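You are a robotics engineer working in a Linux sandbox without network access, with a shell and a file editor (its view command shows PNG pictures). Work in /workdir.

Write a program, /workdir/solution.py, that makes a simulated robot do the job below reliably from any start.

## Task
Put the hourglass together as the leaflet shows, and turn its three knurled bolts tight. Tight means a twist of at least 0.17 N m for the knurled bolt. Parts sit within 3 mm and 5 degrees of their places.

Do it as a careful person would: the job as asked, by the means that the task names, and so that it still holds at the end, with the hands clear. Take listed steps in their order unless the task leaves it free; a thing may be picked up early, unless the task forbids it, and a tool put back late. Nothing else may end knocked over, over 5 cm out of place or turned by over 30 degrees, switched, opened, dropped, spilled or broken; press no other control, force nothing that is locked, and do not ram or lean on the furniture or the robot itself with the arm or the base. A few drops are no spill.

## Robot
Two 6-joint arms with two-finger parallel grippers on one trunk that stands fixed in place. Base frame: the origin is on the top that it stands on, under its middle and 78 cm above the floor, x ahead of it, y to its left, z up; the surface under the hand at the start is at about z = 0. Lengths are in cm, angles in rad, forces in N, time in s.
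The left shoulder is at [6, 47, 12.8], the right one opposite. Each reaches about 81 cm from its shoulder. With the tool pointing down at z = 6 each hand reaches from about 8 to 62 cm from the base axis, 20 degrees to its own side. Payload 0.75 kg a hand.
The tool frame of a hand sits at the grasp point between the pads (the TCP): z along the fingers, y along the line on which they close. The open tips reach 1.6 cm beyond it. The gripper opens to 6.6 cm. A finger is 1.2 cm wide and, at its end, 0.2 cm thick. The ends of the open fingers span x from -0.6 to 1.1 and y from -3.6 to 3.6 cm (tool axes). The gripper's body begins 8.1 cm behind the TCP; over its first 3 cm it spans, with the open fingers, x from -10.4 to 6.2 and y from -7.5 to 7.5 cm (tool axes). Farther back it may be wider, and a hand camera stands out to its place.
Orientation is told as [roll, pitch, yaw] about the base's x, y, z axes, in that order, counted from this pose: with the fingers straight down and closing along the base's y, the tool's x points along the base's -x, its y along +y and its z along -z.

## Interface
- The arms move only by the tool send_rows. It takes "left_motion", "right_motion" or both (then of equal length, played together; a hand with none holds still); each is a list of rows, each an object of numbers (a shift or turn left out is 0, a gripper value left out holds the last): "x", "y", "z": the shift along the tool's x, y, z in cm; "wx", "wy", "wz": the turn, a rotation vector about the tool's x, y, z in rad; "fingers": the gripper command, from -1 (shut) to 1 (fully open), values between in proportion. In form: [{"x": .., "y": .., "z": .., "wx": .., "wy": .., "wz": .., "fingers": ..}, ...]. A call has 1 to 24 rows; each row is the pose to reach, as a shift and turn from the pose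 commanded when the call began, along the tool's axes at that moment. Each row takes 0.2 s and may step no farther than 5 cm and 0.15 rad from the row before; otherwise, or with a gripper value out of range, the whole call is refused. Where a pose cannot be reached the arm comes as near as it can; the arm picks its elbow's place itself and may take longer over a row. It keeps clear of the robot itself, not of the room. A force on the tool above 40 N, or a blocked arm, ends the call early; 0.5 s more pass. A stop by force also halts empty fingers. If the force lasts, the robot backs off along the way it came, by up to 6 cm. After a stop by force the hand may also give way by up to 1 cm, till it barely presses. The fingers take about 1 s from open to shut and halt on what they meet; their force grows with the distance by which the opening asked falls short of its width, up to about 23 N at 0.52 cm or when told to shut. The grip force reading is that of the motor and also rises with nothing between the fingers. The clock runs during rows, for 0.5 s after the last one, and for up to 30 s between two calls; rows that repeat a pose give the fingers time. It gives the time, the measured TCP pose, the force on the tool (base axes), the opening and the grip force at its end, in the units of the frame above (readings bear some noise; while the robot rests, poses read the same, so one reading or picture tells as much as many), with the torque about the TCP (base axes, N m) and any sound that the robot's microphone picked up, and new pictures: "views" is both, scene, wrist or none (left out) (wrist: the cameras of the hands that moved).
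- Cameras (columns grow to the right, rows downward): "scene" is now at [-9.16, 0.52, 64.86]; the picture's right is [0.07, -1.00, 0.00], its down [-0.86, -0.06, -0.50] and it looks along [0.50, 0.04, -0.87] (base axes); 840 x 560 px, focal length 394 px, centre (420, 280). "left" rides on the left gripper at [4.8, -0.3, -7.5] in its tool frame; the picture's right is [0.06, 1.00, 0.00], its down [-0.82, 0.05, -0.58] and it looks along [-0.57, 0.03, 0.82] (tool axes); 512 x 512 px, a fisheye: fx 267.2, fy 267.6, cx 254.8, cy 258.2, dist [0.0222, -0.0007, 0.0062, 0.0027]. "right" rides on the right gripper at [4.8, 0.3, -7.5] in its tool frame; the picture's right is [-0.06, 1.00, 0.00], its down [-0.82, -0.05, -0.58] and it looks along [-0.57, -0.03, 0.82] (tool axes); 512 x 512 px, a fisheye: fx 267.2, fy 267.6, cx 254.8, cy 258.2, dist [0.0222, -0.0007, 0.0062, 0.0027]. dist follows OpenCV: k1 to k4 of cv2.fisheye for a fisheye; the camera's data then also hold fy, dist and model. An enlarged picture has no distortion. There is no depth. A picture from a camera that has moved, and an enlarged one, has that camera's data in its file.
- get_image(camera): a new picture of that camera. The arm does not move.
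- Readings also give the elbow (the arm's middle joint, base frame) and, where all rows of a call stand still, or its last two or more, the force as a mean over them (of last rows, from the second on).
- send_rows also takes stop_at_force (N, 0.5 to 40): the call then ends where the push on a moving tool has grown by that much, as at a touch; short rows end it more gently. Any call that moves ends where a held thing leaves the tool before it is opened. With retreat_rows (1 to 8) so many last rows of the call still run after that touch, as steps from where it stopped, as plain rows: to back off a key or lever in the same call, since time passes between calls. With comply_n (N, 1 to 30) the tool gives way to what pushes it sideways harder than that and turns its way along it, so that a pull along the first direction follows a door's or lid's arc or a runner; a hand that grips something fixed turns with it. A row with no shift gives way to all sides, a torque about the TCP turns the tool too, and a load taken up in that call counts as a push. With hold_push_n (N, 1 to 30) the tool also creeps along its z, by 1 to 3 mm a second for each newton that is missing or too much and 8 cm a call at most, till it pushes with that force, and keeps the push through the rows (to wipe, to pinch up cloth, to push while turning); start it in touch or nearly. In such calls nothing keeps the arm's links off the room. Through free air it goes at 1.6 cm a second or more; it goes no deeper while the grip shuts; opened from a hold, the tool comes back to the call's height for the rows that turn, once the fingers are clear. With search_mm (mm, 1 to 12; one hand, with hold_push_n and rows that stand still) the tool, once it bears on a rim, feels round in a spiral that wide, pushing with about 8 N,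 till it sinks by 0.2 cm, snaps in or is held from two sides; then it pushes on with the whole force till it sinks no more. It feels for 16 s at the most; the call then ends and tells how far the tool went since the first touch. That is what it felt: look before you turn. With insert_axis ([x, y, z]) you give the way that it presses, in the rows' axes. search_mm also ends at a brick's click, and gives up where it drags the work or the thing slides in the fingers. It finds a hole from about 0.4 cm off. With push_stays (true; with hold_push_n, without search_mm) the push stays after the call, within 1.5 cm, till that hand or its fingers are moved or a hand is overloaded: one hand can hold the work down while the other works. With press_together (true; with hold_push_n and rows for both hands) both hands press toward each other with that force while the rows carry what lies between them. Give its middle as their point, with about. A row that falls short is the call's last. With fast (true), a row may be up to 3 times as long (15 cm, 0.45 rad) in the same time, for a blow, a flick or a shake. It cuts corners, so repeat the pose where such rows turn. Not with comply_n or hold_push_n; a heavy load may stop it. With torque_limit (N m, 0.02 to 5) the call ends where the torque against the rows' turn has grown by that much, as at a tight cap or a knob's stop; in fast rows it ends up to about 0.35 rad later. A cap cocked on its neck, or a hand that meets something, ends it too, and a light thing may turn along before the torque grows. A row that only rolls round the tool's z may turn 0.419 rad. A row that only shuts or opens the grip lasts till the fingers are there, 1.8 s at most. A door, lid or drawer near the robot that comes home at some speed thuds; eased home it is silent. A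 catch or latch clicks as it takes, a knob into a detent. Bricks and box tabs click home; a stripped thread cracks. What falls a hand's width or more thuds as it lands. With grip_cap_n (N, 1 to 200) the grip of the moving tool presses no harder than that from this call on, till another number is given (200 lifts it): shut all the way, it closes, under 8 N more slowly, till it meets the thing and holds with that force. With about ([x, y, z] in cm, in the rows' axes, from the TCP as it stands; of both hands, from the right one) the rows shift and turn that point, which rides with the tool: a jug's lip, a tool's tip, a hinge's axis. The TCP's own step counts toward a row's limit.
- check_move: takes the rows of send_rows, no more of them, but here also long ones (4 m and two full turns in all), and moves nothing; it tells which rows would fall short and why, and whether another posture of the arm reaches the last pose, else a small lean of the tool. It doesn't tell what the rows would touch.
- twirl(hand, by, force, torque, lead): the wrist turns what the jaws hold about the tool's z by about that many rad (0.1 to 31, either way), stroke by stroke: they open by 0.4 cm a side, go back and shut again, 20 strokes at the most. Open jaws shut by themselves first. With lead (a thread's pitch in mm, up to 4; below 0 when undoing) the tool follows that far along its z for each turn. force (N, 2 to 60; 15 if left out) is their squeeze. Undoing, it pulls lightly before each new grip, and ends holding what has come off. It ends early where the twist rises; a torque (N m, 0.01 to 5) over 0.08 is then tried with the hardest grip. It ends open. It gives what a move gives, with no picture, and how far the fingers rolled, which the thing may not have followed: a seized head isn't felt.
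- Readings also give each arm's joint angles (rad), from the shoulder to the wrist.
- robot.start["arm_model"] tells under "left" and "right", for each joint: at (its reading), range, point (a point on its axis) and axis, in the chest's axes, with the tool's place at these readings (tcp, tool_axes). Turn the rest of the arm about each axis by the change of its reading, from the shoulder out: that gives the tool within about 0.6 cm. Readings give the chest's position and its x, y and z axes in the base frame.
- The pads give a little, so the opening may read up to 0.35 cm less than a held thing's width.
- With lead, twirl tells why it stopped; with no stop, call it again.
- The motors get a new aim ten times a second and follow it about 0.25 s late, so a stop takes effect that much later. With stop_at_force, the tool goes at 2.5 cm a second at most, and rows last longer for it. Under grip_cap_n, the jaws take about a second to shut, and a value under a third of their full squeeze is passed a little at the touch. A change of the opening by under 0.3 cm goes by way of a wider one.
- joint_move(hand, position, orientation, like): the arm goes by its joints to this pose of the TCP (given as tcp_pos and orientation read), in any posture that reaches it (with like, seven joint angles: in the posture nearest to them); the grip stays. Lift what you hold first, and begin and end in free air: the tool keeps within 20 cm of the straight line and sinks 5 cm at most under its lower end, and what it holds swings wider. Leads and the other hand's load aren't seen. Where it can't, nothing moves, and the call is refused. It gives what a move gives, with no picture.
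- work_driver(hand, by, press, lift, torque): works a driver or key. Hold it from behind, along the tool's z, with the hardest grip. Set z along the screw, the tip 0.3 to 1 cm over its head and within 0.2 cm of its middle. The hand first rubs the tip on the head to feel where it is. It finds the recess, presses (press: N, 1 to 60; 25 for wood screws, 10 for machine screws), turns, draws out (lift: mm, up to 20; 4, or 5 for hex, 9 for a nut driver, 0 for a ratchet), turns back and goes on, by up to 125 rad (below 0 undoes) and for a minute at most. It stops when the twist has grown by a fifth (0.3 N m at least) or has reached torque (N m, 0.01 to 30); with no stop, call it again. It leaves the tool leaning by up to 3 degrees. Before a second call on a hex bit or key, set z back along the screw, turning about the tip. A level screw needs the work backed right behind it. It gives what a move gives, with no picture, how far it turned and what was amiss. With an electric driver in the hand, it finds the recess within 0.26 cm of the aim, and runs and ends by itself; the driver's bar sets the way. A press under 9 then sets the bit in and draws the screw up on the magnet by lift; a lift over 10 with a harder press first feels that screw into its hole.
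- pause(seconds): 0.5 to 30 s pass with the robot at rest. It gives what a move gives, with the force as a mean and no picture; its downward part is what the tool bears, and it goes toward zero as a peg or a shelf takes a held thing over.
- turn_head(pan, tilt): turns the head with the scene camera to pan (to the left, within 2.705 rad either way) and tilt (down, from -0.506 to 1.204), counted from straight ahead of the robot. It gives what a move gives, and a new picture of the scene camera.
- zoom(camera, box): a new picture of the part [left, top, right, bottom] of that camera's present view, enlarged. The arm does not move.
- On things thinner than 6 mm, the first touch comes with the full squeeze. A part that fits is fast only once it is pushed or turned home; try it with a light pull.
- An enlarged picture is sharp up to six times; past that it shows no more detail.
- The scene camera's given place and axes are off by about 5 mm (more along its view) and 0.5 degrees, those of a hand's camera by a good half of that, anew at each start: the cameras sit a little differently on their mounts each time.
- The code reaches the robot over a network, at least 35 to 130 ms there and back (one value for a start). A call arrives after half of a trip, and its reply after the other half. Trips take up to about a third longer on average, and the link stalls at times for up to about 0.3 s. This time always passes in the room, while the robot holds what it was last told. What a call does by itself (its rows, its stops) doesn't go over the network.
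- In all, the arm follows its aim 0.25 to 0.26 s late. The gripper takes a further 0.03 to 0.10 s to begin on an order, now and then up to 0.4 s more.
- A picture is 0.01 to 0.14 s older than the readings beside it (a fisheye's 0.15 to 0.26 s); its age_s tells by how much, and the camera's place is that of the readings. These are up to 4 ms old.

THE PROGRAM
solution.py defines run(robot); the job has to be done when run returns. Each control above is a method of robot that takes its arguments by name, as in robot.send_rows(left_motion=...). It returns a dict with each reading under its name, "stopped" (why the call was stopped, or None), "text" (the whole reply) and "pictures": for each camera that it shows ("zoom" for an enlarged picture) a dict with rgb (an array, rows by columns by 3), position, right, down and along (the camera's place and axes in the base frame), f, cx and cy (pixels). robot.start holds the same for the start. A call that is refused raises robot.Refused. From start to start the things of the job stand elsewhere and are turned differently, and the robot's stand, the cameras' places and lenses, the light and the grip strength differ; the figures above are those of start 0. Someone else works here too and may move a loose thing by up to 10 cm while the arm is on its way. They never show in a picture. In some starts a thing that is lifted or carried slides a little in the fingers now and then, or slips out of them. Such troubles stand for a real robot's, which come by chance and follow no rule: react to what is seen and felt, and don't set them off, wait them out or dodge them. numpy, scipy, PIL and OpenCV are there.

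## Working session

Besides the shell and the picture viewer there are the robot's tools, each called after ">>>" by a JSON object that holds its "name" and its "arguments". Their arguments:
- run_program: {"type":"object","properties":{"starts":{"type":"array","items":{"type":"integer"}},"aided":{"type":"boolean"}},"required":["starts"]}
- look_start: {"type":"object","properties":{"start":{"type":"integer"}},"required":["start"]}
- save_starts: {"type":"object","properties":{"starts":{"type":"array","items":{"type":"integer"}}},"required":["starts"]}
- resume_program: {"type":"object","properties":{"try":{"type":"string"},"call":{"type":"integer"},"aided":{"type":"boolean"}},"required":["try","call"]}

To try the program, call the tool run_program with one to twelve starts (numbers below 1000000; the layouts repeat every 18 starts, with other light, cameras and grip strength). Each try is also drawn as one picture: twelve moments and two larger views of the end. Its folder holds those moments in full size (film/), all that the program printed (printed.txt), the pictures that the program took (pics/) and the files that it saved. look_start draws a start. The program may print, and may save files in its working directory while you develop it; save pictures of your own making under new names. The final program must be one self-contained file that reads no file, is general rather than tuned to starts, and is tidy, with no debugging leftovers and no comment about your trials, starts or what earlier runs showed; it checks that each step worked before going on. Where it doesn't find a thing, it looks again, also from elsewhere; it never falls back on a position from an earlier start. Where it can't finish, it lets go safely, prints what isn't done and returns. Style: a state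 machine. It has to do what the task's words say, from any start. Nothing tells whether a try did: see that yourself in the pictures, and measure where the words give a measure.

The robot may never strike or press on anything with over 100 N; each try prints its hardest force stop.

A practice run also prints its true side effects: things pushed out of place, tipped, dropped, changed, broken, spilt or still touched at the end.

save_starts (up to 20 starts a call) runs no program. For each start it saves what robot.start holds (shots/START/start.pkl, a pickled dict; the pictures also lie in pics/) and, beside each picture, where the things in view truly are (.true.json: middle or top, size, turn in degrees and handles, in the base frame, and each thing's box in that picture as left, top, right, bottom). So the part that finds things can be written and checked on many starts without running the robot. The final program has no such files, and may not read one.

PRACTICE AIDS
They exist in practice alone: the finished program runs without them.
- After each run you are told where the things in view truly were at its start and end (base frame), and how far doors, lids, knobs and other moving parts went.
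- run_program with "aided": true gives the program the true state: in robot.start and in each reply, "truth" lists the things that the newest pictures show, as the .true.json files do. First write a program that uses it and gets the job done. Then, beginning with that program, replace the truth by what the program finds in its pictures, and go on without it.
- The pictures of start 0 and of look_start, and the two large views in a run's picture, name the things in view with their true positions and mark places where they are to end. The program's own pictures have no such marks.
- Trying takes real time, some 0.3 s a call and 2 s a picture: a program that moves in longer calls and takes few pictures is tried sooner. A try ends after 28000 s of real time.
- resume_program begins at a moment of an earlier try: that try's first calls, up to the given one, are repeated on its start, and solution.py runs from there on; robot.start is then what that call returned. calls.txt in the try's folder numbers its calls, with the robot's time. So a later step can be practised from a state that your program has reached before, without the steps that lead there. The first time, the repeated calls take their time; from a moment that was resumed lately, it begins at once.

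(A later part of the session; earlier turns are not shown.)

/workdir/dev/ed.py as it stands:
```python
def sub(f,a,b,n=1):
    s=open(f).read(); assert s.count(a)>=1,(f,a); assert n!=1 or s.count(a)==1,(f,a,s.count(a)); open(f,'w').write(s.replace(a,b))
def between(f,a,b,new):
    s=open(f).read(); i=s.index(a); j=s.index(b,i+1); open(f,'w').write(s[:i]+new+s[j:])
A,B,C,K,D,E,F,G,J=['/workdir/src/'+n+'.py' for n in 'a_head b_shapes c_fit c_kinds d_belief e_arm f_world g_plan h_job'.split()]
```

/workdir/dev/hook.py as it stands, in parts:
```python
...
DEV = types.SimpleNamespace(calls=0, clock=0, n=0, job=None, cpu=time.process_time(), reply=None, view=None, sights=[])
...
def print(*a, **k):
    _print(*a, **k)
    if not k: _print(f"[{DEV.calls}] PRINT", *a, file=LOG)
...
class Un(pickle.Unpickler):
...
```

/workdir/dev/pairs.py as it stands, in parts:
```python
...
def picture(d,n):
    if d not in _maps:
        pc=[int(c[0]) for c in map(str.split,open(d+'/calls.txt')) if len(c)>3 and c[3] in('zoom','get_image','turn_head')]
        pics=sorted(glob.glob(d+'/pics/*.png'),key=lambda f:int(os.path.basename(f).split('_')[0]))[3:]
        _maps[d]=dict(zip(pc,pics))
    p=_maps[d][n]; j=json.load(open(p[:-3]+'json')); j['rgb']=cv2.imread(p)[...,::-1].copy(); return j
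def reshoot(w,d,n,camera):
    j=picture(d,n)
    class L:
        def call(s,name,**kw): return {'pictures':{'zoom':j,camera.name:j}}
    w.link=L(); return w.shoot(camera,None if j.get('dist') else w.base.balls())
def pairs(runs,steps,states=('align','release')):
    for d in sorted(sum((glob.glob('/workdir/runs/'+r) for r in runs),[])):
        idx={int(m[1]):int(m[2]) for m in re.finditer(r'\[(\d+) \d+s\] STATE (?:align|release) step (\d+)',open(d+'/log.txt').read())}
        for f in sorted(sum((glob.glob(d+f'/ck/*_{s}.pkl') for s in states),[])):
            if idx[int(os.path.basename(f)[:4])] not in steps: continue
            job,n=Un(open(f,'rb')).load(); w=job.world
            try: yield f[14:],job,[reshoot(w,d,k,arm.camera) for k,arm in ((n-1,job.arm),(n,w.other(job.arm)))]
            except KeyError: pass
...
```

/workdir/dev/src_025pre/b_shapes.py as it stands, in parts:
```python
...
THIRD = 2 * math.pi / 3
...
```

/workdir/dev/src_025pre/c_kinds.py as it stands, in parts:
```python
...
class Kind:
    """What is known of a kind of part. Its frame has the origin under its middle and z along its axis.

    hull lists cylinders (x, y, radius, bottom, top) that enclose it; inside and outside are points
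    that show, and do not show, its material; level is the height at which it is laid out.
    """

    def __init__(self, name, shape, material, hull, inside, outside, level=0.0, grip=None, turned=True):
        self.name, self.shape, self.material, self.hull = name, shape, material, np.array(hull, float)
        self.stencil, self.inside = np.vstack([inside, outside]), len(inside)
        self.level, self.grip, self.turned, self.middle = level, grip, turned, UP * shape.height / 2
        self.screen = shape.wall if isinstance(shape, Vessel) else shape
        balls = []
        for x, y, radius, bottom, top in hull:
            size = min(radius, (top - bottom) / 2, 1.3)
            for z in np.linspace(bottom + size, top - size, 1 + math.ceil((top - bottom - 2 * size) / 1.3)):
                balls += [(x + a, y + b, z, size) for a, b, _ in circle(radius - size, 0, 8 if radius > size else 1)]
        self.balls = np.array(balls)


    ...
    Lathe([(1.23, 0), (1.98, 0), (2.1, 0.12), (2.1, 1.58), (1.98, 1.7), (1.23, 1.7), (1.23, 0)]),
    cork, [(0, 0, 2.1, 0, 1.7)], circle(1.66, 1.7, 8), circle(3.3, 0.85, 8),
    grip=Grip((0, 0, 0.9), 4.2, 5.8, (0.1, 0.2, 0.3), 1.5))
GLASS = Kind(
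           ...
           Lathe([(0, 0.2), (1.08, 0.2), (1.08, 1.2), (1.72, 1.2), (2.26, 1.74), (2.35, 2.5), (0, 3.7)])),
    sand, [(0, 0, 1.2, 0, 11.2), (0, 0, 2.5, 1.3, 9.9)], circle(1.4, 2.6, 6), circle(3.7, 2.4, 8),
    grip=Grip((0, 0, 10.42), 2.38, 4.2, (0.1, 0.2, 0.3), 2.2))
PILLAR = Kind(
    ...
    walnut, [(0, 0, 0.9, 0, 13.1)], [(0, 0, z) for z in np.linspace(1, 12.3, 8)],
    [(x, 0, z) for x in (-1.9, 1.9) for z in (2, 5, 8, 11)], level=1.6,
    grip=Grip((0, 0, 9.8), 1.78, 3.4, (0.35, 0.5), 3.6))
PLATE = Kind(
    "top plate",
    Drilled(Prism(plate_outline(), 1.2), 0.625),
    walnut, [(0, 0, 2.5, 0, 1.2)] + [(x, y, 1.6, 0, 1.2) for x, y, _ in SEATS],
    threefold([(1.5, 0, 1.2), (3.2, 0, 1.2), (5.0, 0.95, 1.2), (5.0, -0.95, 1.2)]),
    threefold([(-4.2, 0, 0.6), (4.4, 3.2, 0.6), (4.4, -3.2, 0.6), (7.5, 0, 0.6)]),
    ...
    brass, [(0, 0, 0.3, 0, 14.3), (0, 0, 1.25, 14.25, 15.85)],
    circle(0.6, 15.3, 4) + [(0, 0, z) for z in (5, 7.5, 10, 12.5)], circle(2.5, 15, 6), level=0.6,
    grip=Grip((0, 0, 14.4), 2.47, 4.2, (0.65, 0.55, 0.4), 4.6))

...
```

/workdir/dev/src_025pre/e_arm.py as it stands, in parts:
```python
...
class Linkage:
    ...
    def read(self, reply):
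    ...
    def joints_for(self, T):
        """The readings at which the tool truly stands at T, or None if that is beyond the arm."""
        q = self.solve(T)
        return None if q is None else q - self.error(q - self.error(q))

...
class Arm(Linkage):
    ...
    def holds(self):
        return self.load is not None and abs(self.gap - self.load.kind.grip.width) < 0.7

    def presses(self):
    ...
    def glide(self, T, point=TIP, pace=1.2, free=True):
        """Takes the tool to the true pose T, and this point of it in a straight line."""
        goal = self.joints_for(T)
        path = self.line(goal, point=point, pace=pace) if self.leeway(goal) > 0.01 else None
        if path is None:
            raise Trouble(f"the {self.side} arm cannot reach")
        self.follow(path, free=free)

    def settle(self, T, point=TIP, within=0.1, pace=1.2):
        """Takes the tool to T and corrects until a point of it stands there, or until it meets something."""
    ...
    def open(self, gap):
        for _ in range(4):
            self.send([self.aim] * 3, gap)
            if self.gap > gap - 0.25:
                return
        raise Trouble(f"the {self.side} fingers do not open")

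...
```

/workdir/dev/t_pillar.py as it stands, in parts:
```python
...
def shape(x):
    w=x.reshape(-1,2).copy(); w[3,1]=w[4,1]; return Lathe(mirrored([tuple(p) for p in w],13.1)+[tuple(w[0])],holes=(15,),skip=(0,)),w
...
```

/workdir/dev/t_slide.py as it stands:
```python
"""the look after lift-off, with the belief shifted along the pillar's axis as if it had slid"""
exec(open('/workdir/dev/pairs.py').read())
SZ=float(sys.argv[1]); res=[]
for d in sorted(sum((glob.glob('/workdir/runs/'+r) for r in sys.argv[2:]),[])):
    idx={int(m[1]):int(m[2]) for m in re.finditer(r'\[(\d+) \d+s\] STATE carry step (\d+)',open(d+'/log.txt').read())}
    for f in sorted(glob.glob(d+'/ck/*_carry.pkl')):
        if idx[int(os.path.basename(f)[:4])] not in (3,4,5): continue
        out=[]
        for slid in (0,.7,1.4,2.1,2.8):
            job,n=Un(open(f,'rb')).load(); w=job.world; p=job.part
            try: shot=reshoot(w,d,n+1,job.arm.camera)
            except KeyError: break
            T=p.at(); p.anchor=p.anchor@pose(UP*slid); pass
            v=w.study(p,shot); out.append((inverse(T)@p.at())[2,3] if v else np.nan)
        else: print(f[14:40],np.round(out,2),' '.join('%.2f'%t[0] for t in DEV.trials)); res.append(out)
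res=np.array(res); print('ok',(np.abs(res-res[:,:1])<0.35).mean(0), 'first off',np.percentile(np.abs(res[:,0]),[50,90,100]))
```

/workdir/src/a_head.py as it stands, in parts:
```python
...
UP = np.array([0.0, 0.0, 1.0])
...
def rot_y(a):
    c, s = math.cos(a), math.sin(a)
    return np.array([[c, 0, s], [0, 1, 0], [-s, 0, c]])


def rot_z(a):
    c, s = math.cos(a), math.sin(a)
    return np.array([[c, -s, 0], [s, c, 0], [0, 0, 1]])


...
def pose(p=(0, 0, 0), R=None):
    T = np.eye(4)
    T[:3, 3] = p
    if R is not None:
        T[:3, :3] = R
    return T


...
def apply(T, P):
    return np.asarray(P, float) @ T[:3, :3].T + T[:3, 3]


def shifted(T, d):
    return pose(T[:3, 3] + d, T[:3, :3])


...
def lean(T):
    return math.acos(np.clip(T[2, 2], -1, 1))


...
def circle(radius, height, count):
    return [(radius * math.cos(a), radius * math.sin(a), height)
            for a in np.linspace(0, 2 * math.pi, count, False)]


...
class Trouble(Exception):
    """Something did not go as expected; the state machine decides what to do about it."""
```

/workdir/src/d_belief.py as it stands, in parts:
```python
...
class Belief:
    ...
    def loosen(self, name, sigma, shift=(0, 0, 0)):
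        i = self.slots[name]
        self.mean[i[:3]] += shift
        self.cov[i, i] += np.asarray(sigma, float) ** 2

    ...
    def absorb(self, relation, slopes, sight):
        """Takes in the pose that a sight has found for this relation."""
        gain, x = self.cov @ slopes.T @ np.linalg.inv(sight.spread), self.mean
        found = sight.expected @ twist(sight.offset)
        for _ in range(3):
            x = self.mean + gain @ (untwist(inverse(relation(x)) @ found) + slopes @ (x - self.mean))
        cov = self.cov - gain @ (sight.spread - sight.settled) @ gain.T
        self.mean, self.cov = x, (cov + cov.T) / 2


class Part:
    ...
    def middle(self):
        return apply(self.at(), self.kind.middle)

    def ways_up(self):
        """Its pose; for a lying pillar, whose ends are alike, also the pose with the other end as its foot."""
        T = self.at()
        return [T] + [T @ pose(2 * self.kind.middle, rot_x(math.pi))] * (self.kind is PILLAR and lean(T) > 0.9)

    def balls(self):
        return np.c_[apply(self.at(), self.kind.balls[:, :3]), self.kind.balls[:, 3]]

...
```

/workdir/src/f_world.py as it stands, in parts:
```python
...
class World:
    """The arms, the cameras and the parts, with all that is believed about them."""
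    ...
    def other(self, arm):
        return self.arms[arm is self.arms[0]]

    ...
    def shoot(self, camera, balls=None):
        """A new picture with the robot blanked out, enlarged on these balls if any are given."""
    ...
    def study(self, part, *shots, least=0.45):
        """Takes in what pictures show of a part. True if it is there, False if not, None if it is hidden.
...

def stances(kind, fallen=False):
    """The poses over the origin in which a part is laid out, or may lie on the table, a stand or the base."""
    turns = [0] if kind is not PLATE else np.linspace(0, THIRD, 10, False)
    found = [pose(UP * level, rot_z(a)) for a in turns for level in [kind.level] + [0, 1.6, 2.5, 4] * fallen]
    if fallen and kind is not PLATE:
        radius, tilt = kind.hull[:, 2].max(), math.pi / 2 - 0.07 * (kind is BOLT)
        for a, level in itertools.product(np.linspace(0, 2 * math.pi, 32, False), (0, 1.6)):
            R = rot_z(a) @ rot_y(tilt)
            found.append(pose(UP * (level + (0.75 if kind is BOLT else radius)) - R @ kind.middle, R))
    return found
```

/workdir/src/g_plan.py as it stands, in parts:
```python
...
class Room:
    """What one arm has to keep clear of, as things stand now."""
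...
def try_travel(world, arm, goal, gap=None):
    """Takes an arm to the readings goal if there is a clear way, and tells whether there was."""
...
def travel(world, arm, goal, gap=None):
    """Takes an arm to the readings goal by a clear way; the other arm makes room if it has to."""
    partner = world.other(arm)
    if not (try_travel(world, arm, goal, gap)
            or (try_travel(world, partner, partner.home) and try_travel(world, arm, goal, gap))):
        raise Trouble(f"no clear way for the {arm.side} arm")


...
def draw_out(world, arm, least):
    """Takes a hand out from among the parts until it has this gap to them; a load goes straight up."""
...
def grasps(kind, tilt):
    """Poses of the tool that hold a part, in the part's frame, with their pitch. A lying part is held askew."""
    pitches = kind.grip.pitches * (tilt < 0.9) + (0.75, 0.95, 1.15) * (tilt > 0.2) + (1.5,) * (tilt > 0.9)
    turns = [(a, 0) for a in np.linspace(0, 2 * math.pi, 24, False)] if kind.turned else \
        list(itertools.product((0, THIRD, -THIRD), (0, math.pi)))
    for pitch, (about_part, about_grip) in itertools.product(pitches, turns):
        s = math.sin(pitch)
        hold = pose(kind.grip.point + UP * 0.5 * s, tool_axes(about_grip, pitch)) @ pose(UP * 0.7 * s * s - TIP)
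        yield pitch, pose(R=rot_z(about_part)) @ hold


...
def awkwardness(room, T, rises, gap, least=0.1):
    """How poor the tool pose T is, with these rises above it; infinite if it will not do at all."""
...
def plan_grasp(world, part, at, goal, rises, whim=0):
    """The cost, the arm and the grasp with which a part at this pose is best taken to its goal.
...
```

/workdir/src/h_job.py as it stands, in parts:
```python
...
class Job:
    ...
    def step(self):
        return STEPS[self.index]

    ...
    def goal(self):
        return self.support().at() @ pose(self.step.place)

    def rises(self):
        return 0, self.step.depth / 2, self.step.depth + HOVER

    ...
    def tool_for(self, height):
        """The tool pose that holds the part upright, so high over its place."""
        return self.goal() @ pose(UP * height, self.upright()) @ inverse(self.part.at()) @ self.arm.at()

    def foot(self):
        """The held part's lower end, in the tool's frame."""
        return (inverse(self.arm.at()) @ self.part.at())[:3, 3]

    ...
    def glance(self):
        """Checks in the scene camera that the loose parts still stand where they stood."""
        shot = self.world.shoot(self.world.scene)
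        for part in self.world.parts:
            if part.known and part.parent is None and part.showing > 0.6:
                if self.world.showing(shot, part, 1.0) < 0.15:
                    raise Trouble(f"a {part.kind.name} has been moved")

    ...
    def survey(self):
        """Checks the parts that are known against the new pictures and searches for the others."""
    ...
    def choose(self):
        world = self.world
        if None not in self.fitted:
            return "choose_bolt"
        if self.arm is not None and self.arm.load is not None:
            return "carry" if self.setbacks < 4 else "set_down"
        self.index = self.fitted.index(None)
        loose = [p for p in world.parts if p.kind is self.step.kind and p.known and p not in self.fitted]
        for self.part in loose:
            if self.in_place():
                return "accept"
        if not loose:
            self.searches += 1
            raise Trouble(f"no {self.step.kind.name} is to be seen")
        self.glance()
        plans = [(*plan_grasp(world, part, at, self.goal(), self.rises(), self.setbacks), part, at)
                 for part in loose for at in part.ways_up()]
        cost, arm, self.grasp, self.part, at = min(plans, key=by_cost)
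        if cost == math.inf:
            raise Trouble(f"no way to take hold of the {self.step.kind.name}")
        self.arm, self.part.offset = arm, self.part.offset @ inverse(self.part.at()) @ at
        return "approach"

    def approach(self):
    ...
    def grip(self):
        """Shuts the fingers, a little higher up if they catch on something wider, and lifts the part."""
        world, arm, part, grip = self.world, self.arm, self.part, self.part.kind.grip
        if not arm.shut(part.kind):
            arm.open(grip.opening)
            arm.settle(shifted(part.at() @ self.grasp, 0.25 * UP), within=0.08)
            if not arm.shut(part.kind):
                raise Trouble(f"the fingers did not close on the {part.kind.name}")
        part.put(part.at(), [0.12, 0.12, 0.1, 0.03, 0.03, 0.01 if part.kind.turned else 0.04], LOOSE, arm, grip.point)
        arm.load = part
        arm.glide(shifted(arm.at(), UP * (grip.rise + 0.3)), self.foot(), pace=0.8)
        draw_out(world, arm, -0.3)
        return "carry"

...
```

View /tmp/a.png

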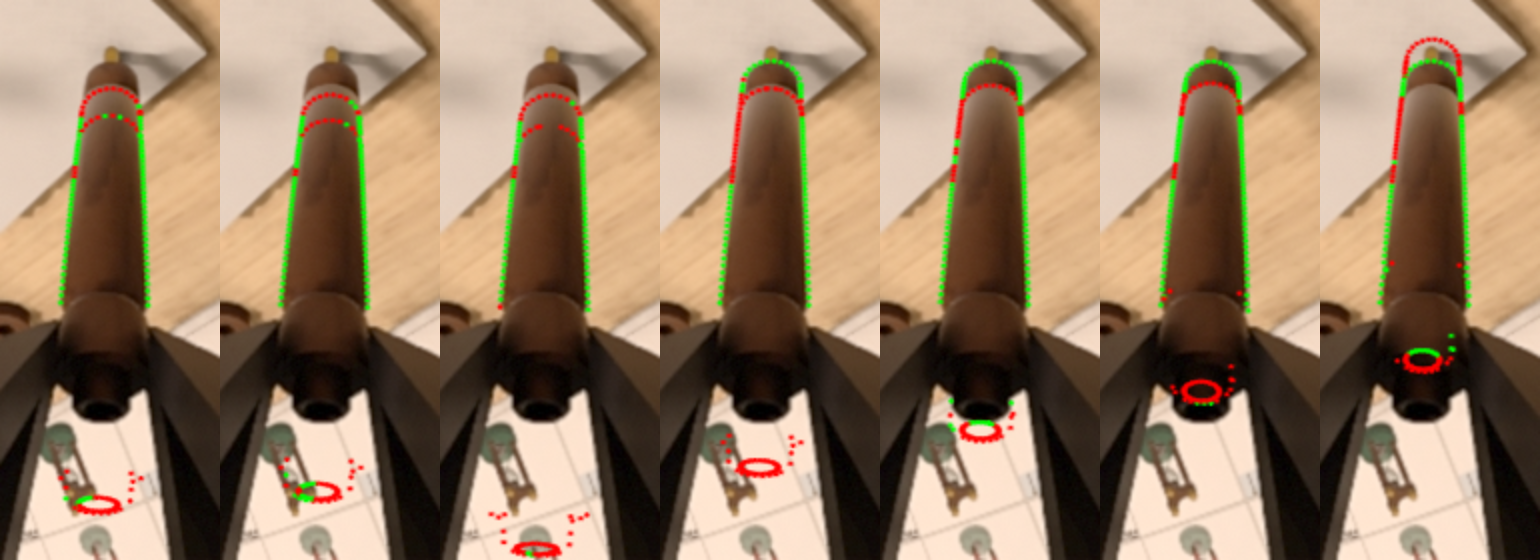

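```bash
cd /workdir; export OMP_NUM_THREADS=1; python3 - <<'E'
s=open('/workdir/dev/t_slide.py').read()
s=s.replace("try: shot=reshoot(w,d,n+1,job.arm.camera)","try: shots=[reshoot(w,d,n+1,job.arm.camera),whole(w,d,n+2)]").replace("w.study(p,shot)","w.study(p,*shots)").replace("(0,.7,1.4,2.1,2.8)","(0,1.05,2.1)")
s=s.replace("SZ=","""def whole(w,d,n):
    j=picture(d,n)
    class L:
        def call(s,name,**kw): return {'pictures':{'scene':j}}
    if j['rgb'].shape[1]!=840: raise KeyError
    w.link=L(); return w.shoot(w.scene)
SZ=""").replace("for t in DEV.trials))","for t in DEV.trials),[s and s.trace.count for _,_,s in DEV.trials[0][1]])")
open('/workdir/dev/t_slide.py','w').write(s)
E
(python3 dev/t_slide.py 1.3 '026_start3' '026_start2*' > /tmp/o1 &  python3 dev/t_slide.py 1.3 '026_start1*' '026_start[468]' > /tmp/o2; wait); cat /tmp/o1 /tmp/o2
```

```text
026_start22/ck/0169_carry. [0.04 0.3  0.04] 1.25 1.24 1.27 1.28 1.25 1.09 1.65 1.37 [108, 88]
026_start22/ck/0236_carry. [-0.01  0.95 -0.02] 1.29 1.30 1.30 1.23 1.38 1.35 1.59 1.35 [137, 83]
026_start22/ck/0278_carry. [-0.05  0.06 -0.05] 1.23 1.24 1.32 1.19 1.36 1.11 1.64 1.55 [107, 86]
026_start23/ck/0171_carry. [-0.02 -0.21 -0.01] 1.18 1.35 1.04 1.23 1.35 1.08 1.76 1.38 [145, 92]
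026_start23/ck/0214_carry. [0.05 0.97 0.08] 1.21 1.19 1.21 1.25 1.26 1.18 1.64 1.36 [139, 80]
026_start23/ck/0262_carry. [ 0.02 -0.25  0.03] 1.25 1.27 1.28 1.26 1.35 1.37 1.68 0.77 [147, 81]
026_start23/ck/0306_carry. [0.03 0.14 0.03] 1.35 1.36 1.36 1.19 1.45 1.40 1.84 1.54 [127, 86]
026_start23/ck/0326_carry. [0.1  0.11 0.1 ] 1.24 1.38 1.28 0.98 1.37 1.84 1.90 1.42 [127, 100]
026_start3/ck/0207_carry.p [0.01 0.09 0.02] 1.12 1.05 1.29 0.95 1.23 1.04 1.71 1.45 [147, 102]
026_start3/ck/0259_carry.p [-1.37 -1.05 -0.74] 1.25 1.18 1.23 1.20 1.29 1.28 1.13 1.52 [145, 81]
026_start3/ck/0305_carry.p [ 0.02 -1.74  2.02] 1.25 1.34 1.31 1.17 1.30 1.41 1.39 1.27 [144, 80]
026_start3/ck/0542_carry.p [-1.85 -1.74 -0.83] 1.20 1.32 1.30 1.28 1.30 1.37 1.47 1.48 [151, 90]
026_start3/ck/0617_carry.p [-2.66  1.01 -0.79] 1.13 1.25 1.26 1.18 1.38 1.37 1.28 1.42 [120, 83]
026_start3/ck/0746_carry.p [-0.01  0.09 -0.01] 1.18 1.21 1.21 1.21 0.90 1.40 1.62 1.40 [139, 73]
026_start3/ck/0787_carry.p [-1.79 -1.74 -0.61] 1.26 1.29 1.31 1.24 1.34 1.40 1.55 1.57 [127, 88]
026_start3/ck/0837_carry.p [0.09 0.27 0.28] 1.43 1.46 1.45 1.32 1.38 1.82 1.59 1.44 [126, 86]
026_start3/ck/0858_carry.p [-0.04  0.17  0.17] 1.32 1.44 1.44 1.02 1.49 1.89 1.77 1.59 [127, 96]
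026_start3/ck/0926_carry.p [-0.02 -0.01 -0.02] 1.40 1.38 1.43 1.31 1.42 1.94 1.95 1.93 [131, 81]
ok [1.    0.778 0.722] first off [0.039 1.81  2.658]
026_start1/ck/0155_carry.p [-0.04 -0.29 -0.06] 1.12 1.05 1.28 1.17 1.32 1.41 1.67 1.48 [146, 99]
026_start1/ck/0197_carry.p [0.01 0.96 0.01] 1.23 1.23 1.18 1.26 1.37 1.38 1.60 1.41 [136, 87]
026_start1/ck/0246_carry.p [-0.01 -0.37  0.02] 1.25 1.31 1.31 1.30 1.27 1.33 1.70 1.58 [140, 78]
026_start1/ck/0288_carry.p [ 0.02 -0.3   0.04] 1.34 1.32 1.33 1.39 1.26 1.50 1.70 1.43 [143, 77]
026_start12/ck/0236_carry. [0.01 0.21 0.03] 1.37 1.35 1.41 1.40 1.30 1.35 1.79 1.64 [146, 78]
026_start12/ck/0290_carry. [-0.01  0.32  0.02] 1.27 1.28 1.27 1.28 1.03 1.48 1.68 1.48 [138, 83]
026_start12/ck/0337_carry. [0.12 0.28 0.12] 1.20 1.19 1.18 1.19 1.38 1.40 1.70 1.48 [147, 83]
026_start13/ck/0171_carry. [ 0.04 -0.42  0.07] 1.06 1.09 0.79 1.04 1.03 1.00 1.67 1.38 [108, 107]
026_start13/ck/0231_carry. [0.04 0.19 0.06] 1.08 1.07 0.81 1.04 1.03 1.04 1.54 1.28 [106, 115]
026_start13/ck/0275_carry. [0.06 0.98 0.06] 1.24 1.30 1.22 1.34 1.42 1.36 1.69 1.48 [113, 80]
026_start13/ck/0320_carry. [0.03 0.23 0.04] 1.12 1.17 1.20 1.21 1.37 1.39 1.63 1.39 [147, 98]
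026_start18/ck/0172_carry. [-0.04 -0.29 -0.04] 1.37 1.32 1.31 1.37 1.31 1.09 1.78 1.55 [109, 84]
026_start18/ck/0237_carry. [-0.02  0.02 -0.01] 1.25 1.15 1.33 1.40 1.28 1.02 1.76 1.51 [148, 80]
026_start18/ck/0278_carry. [-0.01  0.95 -0.  ] 1.24 1.25 1.22 1.35 1.30 1.51 1.72 1.41 [145, 79]
026_start4/ck/0163_carry.p [ 0.08 -0.23  0.1 ] 1.28 1.31 1.31 1.17 0.97 1.17 1.66 1.19 [145, 84]
026_start4/ck/0225_carry.p [0.   0.95 0.01] 1.19 1.22 1.18 1.22 1.41 1.38 1.63 1.38 [134, 82]
026_start4/ck/0261_carry.p [ 0.01 -0.3   0.01] 1.20 1.23 1.26 1.24 1.25 1.36 1.76 1.07 [147, 79]
026_start6/ck/0267_carry.p [-0.06 -0.25 -0.05] 1.09 1.09 0.78 1.10 1.00 1.12 1.58 1.45 [149, 118]
026_start6/ck/0315_carry.p [0.04 0.25 0.06] 1.30 1.28 1.27 1.37 1.20 1.18 1.60 1.46 [147, 79]
026_start6/ck/0357_carry.p [0.08 0.94 0.13] 1.28 1.28 1.23 1.27 0.81 1.38 1.61 1.40 [141, 86]
026_start8/ck/0203_carry.p [ 0.02 -0.42  0.01] 1.28 1.25 1.37 1.30 1.34 1.14 1.74 1.36 [141, 80]
026_start8/ck/0248_carry.p [ 0.06 -0.3   0.07] 1.16 1.21 1.26 1.24 1.22 1.30 1.67 1.40 [135, 78]
026_start8/ck/0292_carry.p [ 0.03  0.2  -0.08] 1.19 1.19 1.12 1.24 1.40 1.30 1.59 1.46 [146, 80]
ok [1.    0.609 1.   ] first off [0.031 0.078 0.115]
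```

```bash
cd /workdir; grep -n -E "TROUBLE|NEWPOS|grasp |STATE set_down" runs/026_start3/log.txt | cut -c1-200 | sed -n 8,40p; n=$(grep -n "forearm on something" runs/026_start3/log.txt | head -1 | cut -d: -f1); sed -n "$((n-12)),$((n+12))p" runs/026_start3/log.txt | cut -c1-200
```

```text
469:[244 339s]   NEWPOS walnut pillar [34.3 -5.8  8.4] yaw -125.0 tilt 0
479:[248 342s]   grasp left pillar 2 tool z [ 0.34 -0.34 -0.88] q [ 0.87 -0.03  2.02 -0.04  0.64  0.1 ]
497:[263 370s]   NEWPOS walnut pillar [30.3  5.6  8.2] yaw -102.0 tilt 0
498:[264 372s] TROUBLE dropped on purpose
610:[296 441s]   grasp left pillar 3 tool z [ 0.33 -0.34 -0.88] q [ 0.73  0.09  1.87  0.08  0.66 -0.11]
944:[520 736s] TROUBLE the pillar does not go in
1103:[594 865s] TROUBLE the left arm did not get where it was sent
1270:[673 1020s] TROUBLE the left arm stopped short: stopped in row 8 (left hand): the arm was blocked (forearm on something outside); the commanded pose is now the measured one
1357:[699 1085s] STATE set_down step 4 cpu 116 left pillar 3
1360:[704 1113s]   NEWPOS walnut pillar [10.  16.8  0.9] yaw 89.0 tilt 90
1472:[738 1187s]   grasp left pillar 2 tool z [ 0.29 -0.17 -0.94] q [ 1.12  0.24  1.62 -0.2   0.98  0.64]
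1525:[771 1237s]   NEWPOS walnut pillar [27.  -2.7  8.4] yaw -126.0 tilt 0
1535:[775 1240s]   grasp left pillar 3 tool z [ 0.62 -0.02 -0.78] q [ 2.04  0.27  2.17 -0.64  1.11 -0.77]
1551:[790 1273s] TROUBLE no clear way for the left arm
1554:[792 1283s]   NEWPOS walnut pillar [34.6 29.8  0.9] yaw -120.0 tilt 90
1557:[792 1283s] TROUBLE the left arm stopped short: stopped in row 16 (left hand): the held thing left the tool; the commanded pose is now the measured one
1670:[827 1353s]   grasp left pillar 3 tool z [-0.52  0.27 -0.81] q [ 0.53  0.65  1.44  0.06  1.65 -0.04]
1686:[840 1384s] TROUBLE no clear way for the left arm
1772:[861 1435s] TROUBLE no clear way for the left arm
1853:[878 1474s] STATE set_down step 5 cpu 179 left pillar 3
1856:[883 1503s]   NEWPOS walnut pillar [ 14.3 -16.4   0.9] yaw -1.0 tilt 90
1963:[917 1579s]   grasp right pillar 3 tool z [ 0.01  0.36 -0.93] q [ 1.14 -0.16  2.59  0.4   0.39  2.4 ]
2016:[952 1636s]   NEWPOS walnut pillar [ 28.  -10.6   8.4] yaw 41.0 tilt 180
2026:[956 1640s]   grasp right top plate 1 tool z [-0.05  0.3  -0.95] q [ 0.68  0.73  1.18  0.33  1.1  -1.16]
2112:[994 1705s]   NEWPOS three-armed top plate [29.3 -7.4 14.8] yaw 157.0 tilt 0
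2128:[998 1708s]   grasp right knurled bolt 2 tool z [ 0.5   0.29 -0.82] q [ 0.63 -0.12  2.05 -0.08  0.62  0.2 ]
2226:[1037 1780s]   NEWPOS knurled bolt [34.3 -5.8  9.6] yaw -52.0 tilt 0
2244:[1041 1783s]   grasp right knurled bolt 1 tool z [ 0.45  0.39 -0.81] q [ 0.77 -0.51  2.39 -0.04  0.63  0.15]
2363:[1096 1875s]   NEWPOS knurled bolt [27.  -2.7  9.6] yaw -55.0 tilt 0
2381:[1100 1878s]   grasp right knurled bolt 3 tool z [ 0.36  0.36 -0.86] q [ 0.61 -0.27  2.16  0.16  0.73 -0.2 ]
2503:[1154 1967s]   NEWPOS knurled bolt [ 27.9 -10.6   9.6] yaw -70.0 tilt 0
2878:[1338 2249s]   NEWPOS knurled bolt [33.8 -5.4  9.1] yaw -37.0 tilt 0
2880:[1339 2251s]   NEWPOS hourglass base [29.  -5.9  1.3] yaw -86.0 tilt 0
[665 1011s]   move l n=9 tip [26.98 -3.02 14.32] err [-0.07 -0.31  0.99] dq [  3.  -9. -16.   1.   3.  -2.] F [-1.3  1.6  8.5] gap 1.66 26.0
[668 1012s]   see l base 1: hidden
[668 1012s]   see r base 1: True n 201 sup 0.85 sur 0.2 dbt 0.8 sw 0.1 off [0. 0. 0.] [-0.  0. -0.] 
[668 1012s]   see l pillar 3: True n 82 sup 0.46 sur 2.5 dbt 12.2 sw 0.0 off [-0.38  0.32 -0.08] [ 0.071  0.102 -0.003] JOLT (l0.19 r0.06 | l0.46 r0.73 | r0.72 l0.44)
[668 1012s]   see r pillar 3: True n 66 sup 0.73 sur 1.8 dbt 2.7 sw -0.1 off [ 0.02 -0.02  0.19] [ 0.001  0.002 -0.006] 
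[668 1012s]   MISS [-0.798  0.389  2.885] lean [ 0.086 -0.066]  True
[669 1015s]   move l n=7 tip [26.91 -2.94 14.39] err [-0.14 -0.18  0.98] dq [  1. -11.  -9.  -6.   5.   7.] F [-2.   0.5  5.2] gap 1.66 25.9
[672 1016s]   see l base 1: hidden
[672 1016s]   see r base 1: True n 201 sup 0.82 sur 0.3 dbt 0.8 sw 0.1 off [ 0. -0. -0.] [-0.  0. -0.] 
[672 1016s]   see l pillar 3: False n 81 sup 0.44 sur 1.7 dbt 14.2 sw 0.1 off [-0.25  0.18 -0.05] [ 0.042  0.071 -0.005] JOLT (l0.32 r0.04 | l0.44 r0.72 | r0.70 l0.40)
[672 1016s]   see r pillar 3: True n 67 sup 0.72 sur 2.2 dbt 11.4 sw -0.1 off [-0.21  0.19  0.14] [ 0.067  0.082 -0.002] 
[672 1016s]   MISS [-0.672  0.355  2.882] lean [ 0.067 -0.058]  True
[673 1020s]   CALL send_rows {} -> stopped in row 8 (left hand): the arm was blocked (forearm on something outside); the commanded pose is now the measured one | left joints allow a turn about the too
[673 1020s]   move l n=6 tip [26.64 -2.89 14.85] err [-0.36 -0.16  1.5 ] dq [  9. -33.   4.   4. -10.  -1.] F [-0.3  1.9  1.4] gap 1.66 26.5
[673 1020s] TROUBLE the left arm stopped short: stopped in row 8 (left hand): the arm was blocked (forearm on something outside); the commanded pose is now the measured one
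[673] PRINT setback at the pillar 2: the left arm stopped short: stopped in row 8 (left hand): the arm was blocked (forearm on something outside); the commanded pose is now the measured one
[673 1020s] STATE recover step 4 cpu 110 left pillar 3
[674 1022s]   move l n=7 tip [26.94 -2.81 18.05] err [0.3  0.08 0.21] dq [ -4. -11.   5.   4. -13.   4.] F [ 0.6 -2.1 -3.8] gap 1.66 26.0
[675 1025s]   move l n=7 tip [27.2  -2.75 21.45] err [0.26 0.06 0.41] dq [ -1. -13.  -0.  11. -14.  -1.] F [-0.1 -0.5 -1.1] gap 1.66 25.5
[676 1028s]   move l n=7 tip [27.53 -2.72 24.85] err [0.33 0.04 0.4 ] dq [ -3. -13.  -1.   7. -19.   0.] F [ 1.6 -3.  -2.6] gap 1.66 25.6
[679 1040s]   move l n=43 tip [27.79 36.76 25.28] err [-0.05  0.07  0.06] dq [-4. -4.  1.  3.  1. -3.] F [ 0.2 -0.4 -0.1] gap 1.66 25.8
[682 1049s]   move r n=34 tip [ 28.56 -36.12  25.43] err [ 0.01 -0.06  0.04] dq [-4. -1. -0.  2.  1. -2.] F [ 0.2 -0.3 -1.1] gap 6.56 0.0
[682 1049s] STATE find_base step 4 cpu 110 left pillar 3
[684 1049s]   see s base 1: True n 196 sup 0.96 sur 0.2 dbt 0.9 sw -0.4 off [0. 0. 0.] [-0.  0.  0.] 
[684 1049s] STATE tour step 4 cpu 110 left pillar 3
```

```bash
cd /workdir; for s in 35 23; do n=$(grep -n "TROUBLE no clear way" runs/026_start$s/log.txt | head -1 | cut -d: -f1); sed -n "$((n-9)),$((n+10))p" runs/026_start$s/log.txt | cut -c1-200; echo; done
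```

```text
[289 483s]   inch l want [-0.39 -0.04 -0.26] got [-0.12 -0.04  0.05] daim [  0.   9.   0. -19.   6.  21.] dq [-0. -1.  1. -8.  4.  8.] F 8.3
[291 484s]   see l pillar 2: True n 195 sup 0.90 sur 0.5 dbt 1.8 sw -0.2 off [-0.03 -0.01 -0.03] [-0.    -0.    -0.003] 
[292 486s]   inch l want [-0.26 -0.02 -0.27] got [-0.01 -0.02  0.02] daim [ 0. 17.  0. -8.  6. 12.] dq [-3.  2. -0. -1.  8.  1.] F 5.7
[293 487s] STATE grip step 5 cpu 45 left pillar 2
[294 488s]   shut l -> 1.71 f 22.2 shift [ 0. -0.  0.]
[295 492s]   move l n=13 tip [35.82 18.49  4.81] err [ 0.06  0.03 -0.25] dq [ 2.  6. -2. -3. -8. -0.] F [ 0.5  0.7 -2.1] gap 1.71 22.5
[295 492s] STATE carry step 5 cpu 45 left pillar 2
[296 492s]   see l pillar 2: True n 159 sup 0.90 sur 1.2 dbt 4.0 sw -0.2 off [-0.   -0.08 -0.06] [ 0.013  0.008 -0.   ] 
[298 498s]   move r n=1 tip [ 28.33 -35.81  25.91] err [ 0.03 -0.12  0.12] dq [-2. -4. -1. -4. -0.  5.] F [-1.1 -2.1 -1.3] gap 6.59 0.0
[298 498s] TROUBLE no clear way for the left arm
[298] PRINT setback at the pillar 3: no clear way for the left arm
[298 498s] STATE recover step 5 cpu 53 left pillar 2
[300 510s]   move l n=24 tip [27.28 35.33 25.84] err [-0.17  0.08  0.02] dq [-1. -6.  3.  1.  3.  2.] F [-0.1 -0.2 -2. ] gap 1.71 22.3
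[300 510s] STATE find_base step 5 cpu 53 left pillar 2
[302 510s]   see s base 1: True n 163 sup 0.99 sur 0.8 dbt 0.8 sw -0.2 off [-0.02 -0.01 -0.  ] [ 0. -0. -0.] 
[302 510s] STATE tour step 5 cpu 53 left pillar 2
[303 513s]   move r n=7 tip [ 22.8  -16.85  27.66] err [-0.15  0.06 -0.05] dq [ 7.  4. -3. -4.  6.  8.] F [-0.9 -1.2 -1.2] gap 6.59 0.1
[304 513s]   see r base 1: True n 160 sup 0.96 sur 0.4 dbt 1.1 sw -0.1 off [-0.06 -0.   -0.02] [-0.     0.001  0.   ] 
[305 517s]   move r n=15 tip [ 35.   -22.91  25.66] err [-0.01 -0.08 -0.01] dq [-1.  0. -1. -2.  3.  1.] F [-1.7 -0.2 -1.3] gap 6.59 0.1
[306 517s]   see r base 1: True n 123 sup 0.85 sur 0.4 dbt 1.1 sw -0.2 off [-0.03  0.04  0.03] [0.001 0.    0.   ] 

[302 488s]   see l pillar 1: True n 147 sup 0.95 sur 2.6 dbt 7.2 sw -0.2 off [-0.04  0.19  0.01] [ 0.125 -0.001 -0.001] JOLT (l0.18 | l0.95)
[303 490s]   move l n=5 tip [24.63 24.1   2.34] err [ 0.03 -0.02  0.04] dq [ 1.  3. -3.  1.  5.  5.] F [-0.6 -0.1  1.3] gap 3.37 0.1
[304 490s]   see l pillar 1: True n 156 sup 0.81 sur 2.8 dbt 1.9 sw -0.3 off [-0.01  0.06 -0.  ] [ 0.008 -0.005  0.   ] 
[304 490s] STATE grip step 5 cpu 46 left pillar 1
[305 492s]   shut l -> 1.67 f 25.0 shift [-0.01  0.05 -0.05]
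[306 495s]   move l n=9 tip [24.6  24.15  6.07] err [-0.04 -0.03 -0.12] dq [-2.  1. -1.  3. -6.  0.] F [-0.3 -0.3 -0.9] gap 1.68 25.2
[306 495s] STATE carry step 5 cpu 46 left pillar 1
[307 495s]   see l pillar 1: True n 122 sup 0.87 sur 0.9 dbt 5.0 sw -0.5 off [-0.06 -0.11  0.02] [-0.009  0.018  0.   ] 
[309 501s]   move r n=1 tip [ 27.31 -35.66  25.17] err [0.09 0.07 0.01] dq [-1.  2. -2.  2. -3. -2.] F [2.1 1.9 2.4] gap 6.59 0.1
[309 501s] TROUBLE no clear way for the left arm
[309] PRINT setback at the pillar 3: no clear way for the left arm
[309 501s] STATE recover step 5 cpu 55 left pillar 1
[312 517s]   move l n=27 tip [27.24 35.74 25.38] err [-0.03  0.16 -0.09] dq [-0. -0.  3. -6.  3. -1.] F [ 2.8 -0.7  0.4] gap 1.68 25.1
[312 517s] STATE find_base step 5 cpu 55 left pillar 1
[314 517s]   see s base 1: True n 162 sup 0.99 sur 0.3 dbt 0.8 sw -0.2 off [-0.  0. -0.] [-0.  0.  0.] 
[314 517s] STATE tour step 5 cpu 55 left pillar 1
[315 520s]   move r n=7 tip [ 19.51 -18.    27.64] err [-0.12 -0.08 -0.08] dq [ 4. -1.  3. -2.  3.  5.] F [ 0.2 -1.2 -1.7] gap 6.59 0.1
[316 520s]   see r base 1: True n 161 sup 0.94 sur 0.3 dbt 1.1 sw -0.3 off [0.   0.03 0.03] [ 0.001 -0.     0.   ] 
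[317 525s]   move r n=16 tip [ 32.08 -23.06  25.72] err [-0.06 -0.18  0.03] dq [-2. -4.  2. -3.  3. -3.] F [-2.5 -0.1 -2.1] gap 6.59 0.0
[318 525s]   see r base 1: True n 125 sup 0.94 sur 0.2 dbt 1.0 sw -0.4 off [-0.03  0.01  0.01] [0.    0.001 0.   ] 
```

```bash
cd /workdir; export OMP_NUM_THREADS=1; cat > /tmp/e.py <<'E'
exec(open('/workdir/dev/ed.py').read())
s=open(F).read(); i=s.index('def stances'); open(F,'w').write(s[:i]+'''def stances(kind, fallen=False):
    """The poses over the origin in which a part is laid out, or in which it may stand, lie or lean
    on the table, a stand or the base."""
    turns = [0] if kind is not PLATE else np.linspace(0, THIRD, 10, False)
    found = [pose(UP * level, rot_z(a)) for a in turns for level in [kind.level] + [0, 1.6, 2.5, 4] * fallen]
    rests = [(tilt, 0) for tilt in kind.tilts] + [(tilt, 1.6) for tilt in kind.tilts[:1]]
    for (tilt, level), a in itertools.product(rests * fallen, np.linspace(0, 2 * math.pi, 32, False)):
        R = rot_z(a) @ rot_y(tilt)
        lowest = ((kind.balls[:, :3] - kind.middle) @ R[2] - kind.balls[:, 3]).min()
        found.append(pose(UP * (level - lowest) - R @ kind.middle, R))
    return found


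''')
sub(K,'''level is the height at which it is laid out.
''','''level is the height at which it is laid out; tilts are
    those at which it may come to rest when it falls over, the one on level ground first.
''')
sub(K,'level=0.0, grip=None, turned=True):','level=0.0, tilts=(), grip=None, turned=True):')
sub(K,'''        self.level, self.grip, self.turned, self.middle = level, grip, turned, UP * shape.height / 2
''','''        self.level, self.tilts, self.grip, self.turned = level, tilts, grip, turned
        self.middle = UP * shape.height / 2
''')
sub(K,'''circle(3.3, 0.85, 8),
''','''circle(3.3, 0.85, 8), tilts=(1.57,),
''')
sub(K,'''circle(3.7, 2.4, 8),
''','''circle(3.7, 2.4, 8), tilts=(1.57,),
''')
sub(K,'level=1.6,\n','level=1.6, tilts=(1.57, 1.38, 1.2, 0.9),\n')
sub(K,'''level=0.6,
    grip''','''level=0.6,
    tilts=(1.5, 1.3, 1.75, 1.95, 2.15, 2.35, 2.6, 3.0), grip''')
sub(K,'(0.35, 0.5), 3.6)','(0.35, 0.5), 4.2)')
sub(G,'''+ (1.5,) * (tilt > 0.9)''','''+ (1.5,) * (tilt > 0.9)
    pitches += (1.9, 2.3) * (tilt > 1.7)''')
sub(G,'s = math.sin(pitch)','s = math.sin(min(pitch, 1.5))')
sub(G,'''    """Takes an arm to the readings goal by a clear way; the other arm makes room if it has to."""
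    partner = world.other(arm)
    if not (try_travel(world, arm, goal, gap)
            or (try_travel(world, partner, partner.home) and try_travel(world, arm, goal, gap))):
        raise Trouble(f"no clear way for the {arm.side} arm")
''','''    """Takes an arm to the readings goal by a clear way. If it has to, the other arm makes room, or it goes round."""
    partner = world.other(arm)
    if not (try_travel(world, arm, goal, gap) or any(
            try_travel(world, mover, mover.home) and try_travel(world, arm, goal, gap) for mover in (partner, arm))):
        raise Trouble(f"no clear way for the {arm.side} arm")
''')
sub(E,'''        return self.load is not None and abs(self.gap - self.load.kind.grip.width) < 0.7
''','''        return self.load is not None and 0.45 * self.load.kind.grip.width < self.gap < self.load.kind.grip.width + 0.7
''')
between(J,'''        draw_out(world, arm, -0.3)
        return "carry"''','        self.glance()\n        cost, T','''        return "carry"

    def check_hold(self):
        """Sees how the part sits in the fingers, and lifts it by as much as it has slid down in them."""
        world, arm, part, before = self.world, self.arm, self.part, self.part.at()[2, 3]
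        shots = world.shoot(arm.camera), world.shoot(world.scene, part.balls() + (0, 0, -1, 1))
        if not world.study(part, *shots):
            world.belief.loosen(part.name, [0.5, 0.5, 0.8, 0.2, 0.2, 0.1])
            if not world.study(part, *shots):
                raise Trouble(f"the {part.kind.name} is not to be seen in the hand")
        if part.at()[2, 3] < before - 0.5:
            arm.glide(shifted(arm.at(), UP * (before - part.at()[2, 3])), self.foot(), pace=0.8)

    def carry(self):
        world, arm, part = self.world, self.arm, self.part
        self.check_hold()
        draw_out(world, arm, -0.3)
''')
sub(J,'''        for _ in range(3):
            self.arm.settle(self.tool_for(self.step.depth + 1.1), self.foot(), 0.2, pace=0.7)
''','''        for _ in range(3):
            T = self.tool_for(self.step.depth + 1.1)
            if awkwardness(Room(self.world, self.arm), T, (0,), None, -0.6) == math.inf:
                raise Trouble(f"the {self.part.kind.name} sits too askew in the hand")
            self.arm.settle(T, self.foot(), 0.2, pace=0.7)
''')
E
python3 /tmp/e.py; cat > dev/t_find.py <<'E'
"""the survey and the choice at survey checkpoints"""
exec(open('/workdir/dev/pairs.py').read())
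import time
for f in sorted(sum((glob.glob('/workdir/runs/'+a) for a in sys.argv[1:]),[])):
    job,n=Un(open(f,'rb')).load(); w=job.world; t=time.time()
    for p in w.parts:
        if p.kind is job.step.kind and p not in job.fitted and p.fallen: p.known=False
    _try=World.try_at
    def tr(self,part,T,*a):
        r=_try(self,part,T,*a); print('   try',part.name,apply(T,part.kind.middle).round(1),'tilt %.0f az %.0f'%(math.degrees(lean(T)),math.degrees(math.atan2(T[1,2],T[0,2]))),r); return r
    World.try_at=tr; job.survey(); World.try_at=_try
    print(f[14:],'%.0fs'%(time.time()-t),[(p.name,p.middle().round(1),round(math.degrees(lean(p.at())))) if p.known else None for p in w.parts if p.kind is job.step.kind and p not in job.fitted])
    job.index=job.fitted.index(None)
    for p in w.parts:
        if p.kind is job.step.kind and p not in job.fitted and p.known and lean(p.at())>.2:
            c,arm,g,at=min([(*plan_grasp(w,p,at,job.goal(),job.rises()),at) for at in p.ways_up()],key=by_cost)
            print('   plan %.1f'%c,arm and (arm.side,'pitch %.2f'%math.acos(-g[2,2]),(at@g)[:3,2].round(2),arm.joints_for(at@g).round(2)))
E
ls runs/026_start22/ck/*survey* runs/026_start35/ck/*survey*; (python3 dev/t_find.py '026_start22/ck/0[45][0-9]*_survey.pkl' > /tmp/o1 & python3 dev/t_find.py '026_start35/ck/0[45][0-3]*_survey.pkl' > /tmp/o2; wait); cat /tmp/o1 /tmp/o2
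```

```text
runs/026_start22/ck/0029_survey.pkl
runs/026_start22/ck/0468_survey.pkl
runs/026_start22/ck/0547_survey.pkl
runs/026_start22/ck/0570_survey.pkl
runs/026_start22/ck/0595_survey.pkl
runs/026_start22/ck/0623_survey.pkl
runs/026_start22/ck/0649_survey.pkl
runs/026_start22/ck/0672_survey.pkl
runs/026_start35/ck/0029_survey.pkl
runs/026_start35/ck/0197_survey.pkl
runs/026_start35/ck/0314_survey.pkl
runs/026_start35/ck/0433_survey.pkl
runs/026_start35/ck/0564_survey.pkl
runs/026_start35/ck/0595_survey.pkl
runs/026_start35/ck/0626_survey.pkl
runs/026_start35/ck/0657_survey.pkl
runs/026_start35/ck/0688_survey.pkl
runs/026_start35/ck/0719_survey.pkl
   try knurled bolt 3 [ 18.  -22.    7.1] tilt 149 az -45 True
026_start22/ck/0468_survey.pkl 34s [('knurled bolt 2', array([ 21.1, -18.3,   8.5]), 1), ('knurled bolt 3', array([ 18.6, -20.5,   5.6]), 137)]
   plan inf None
   try knurled bolt 3 [ 18.  -22.    7.1] tilt 149 az -45 True
026_start22/ck/0547_survey.pkl 37s [('knurled bolt 3', array([ 18.5, -20.5,   5.4]), 137)]
   plan inf None
   try knurled bolt 3 [ 17.3 -22.    7.1] tilt 149 az -45 False
   try knurled bolt 3 [ 46.4 -26.7   3.9] tilt 112 az -169 False
   try knurled bolt 3 [ 48.7 -33.    2.3] tilt 74 az 112 False
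026_start22/ck/0570_survey.pkl 27s [None]
   try knurled bolt 3 [ 18.  -21.7   7.1] tilt 149 az -45 True
026_start22/ck/0595_survey.pkl 30s [('knurled bolt 3', array([ 18.2, -19.8,   6.3]), 135)]
   plan 13.9 ('right', 'pitch 1.90', array([-0.44,  0.24, -0.87]), array([0.62, 0.12, 2.3 , 0.61, 1.04, 1.25]))
   try knurled bolt 2 [ 16.3 -15.4   7.9] tilt 172 az -135 False
   try knurled bolt 2 [ 12.6 -14.3   7.1] tilt 149 az -34 False
   try knurled bolt 2 [ 14.6 -17.    7.9] tilt 172 az 56 False
   try knurled bolt 2 [ 16.6 -19.7   7.1] tilt 149 az 112 False
   try knurled bolt 2 [ 18.7 -16.    7.1] tilt 149 az 180 False
026_start35/ck/0433_survey.pkl 36s [('knurled bolt 1', array([ 35. , -16.6,   8.5]), 1), None, ('knurled bolt 3', array([ 40.7, -18.5,   8.6]), 1)]
```

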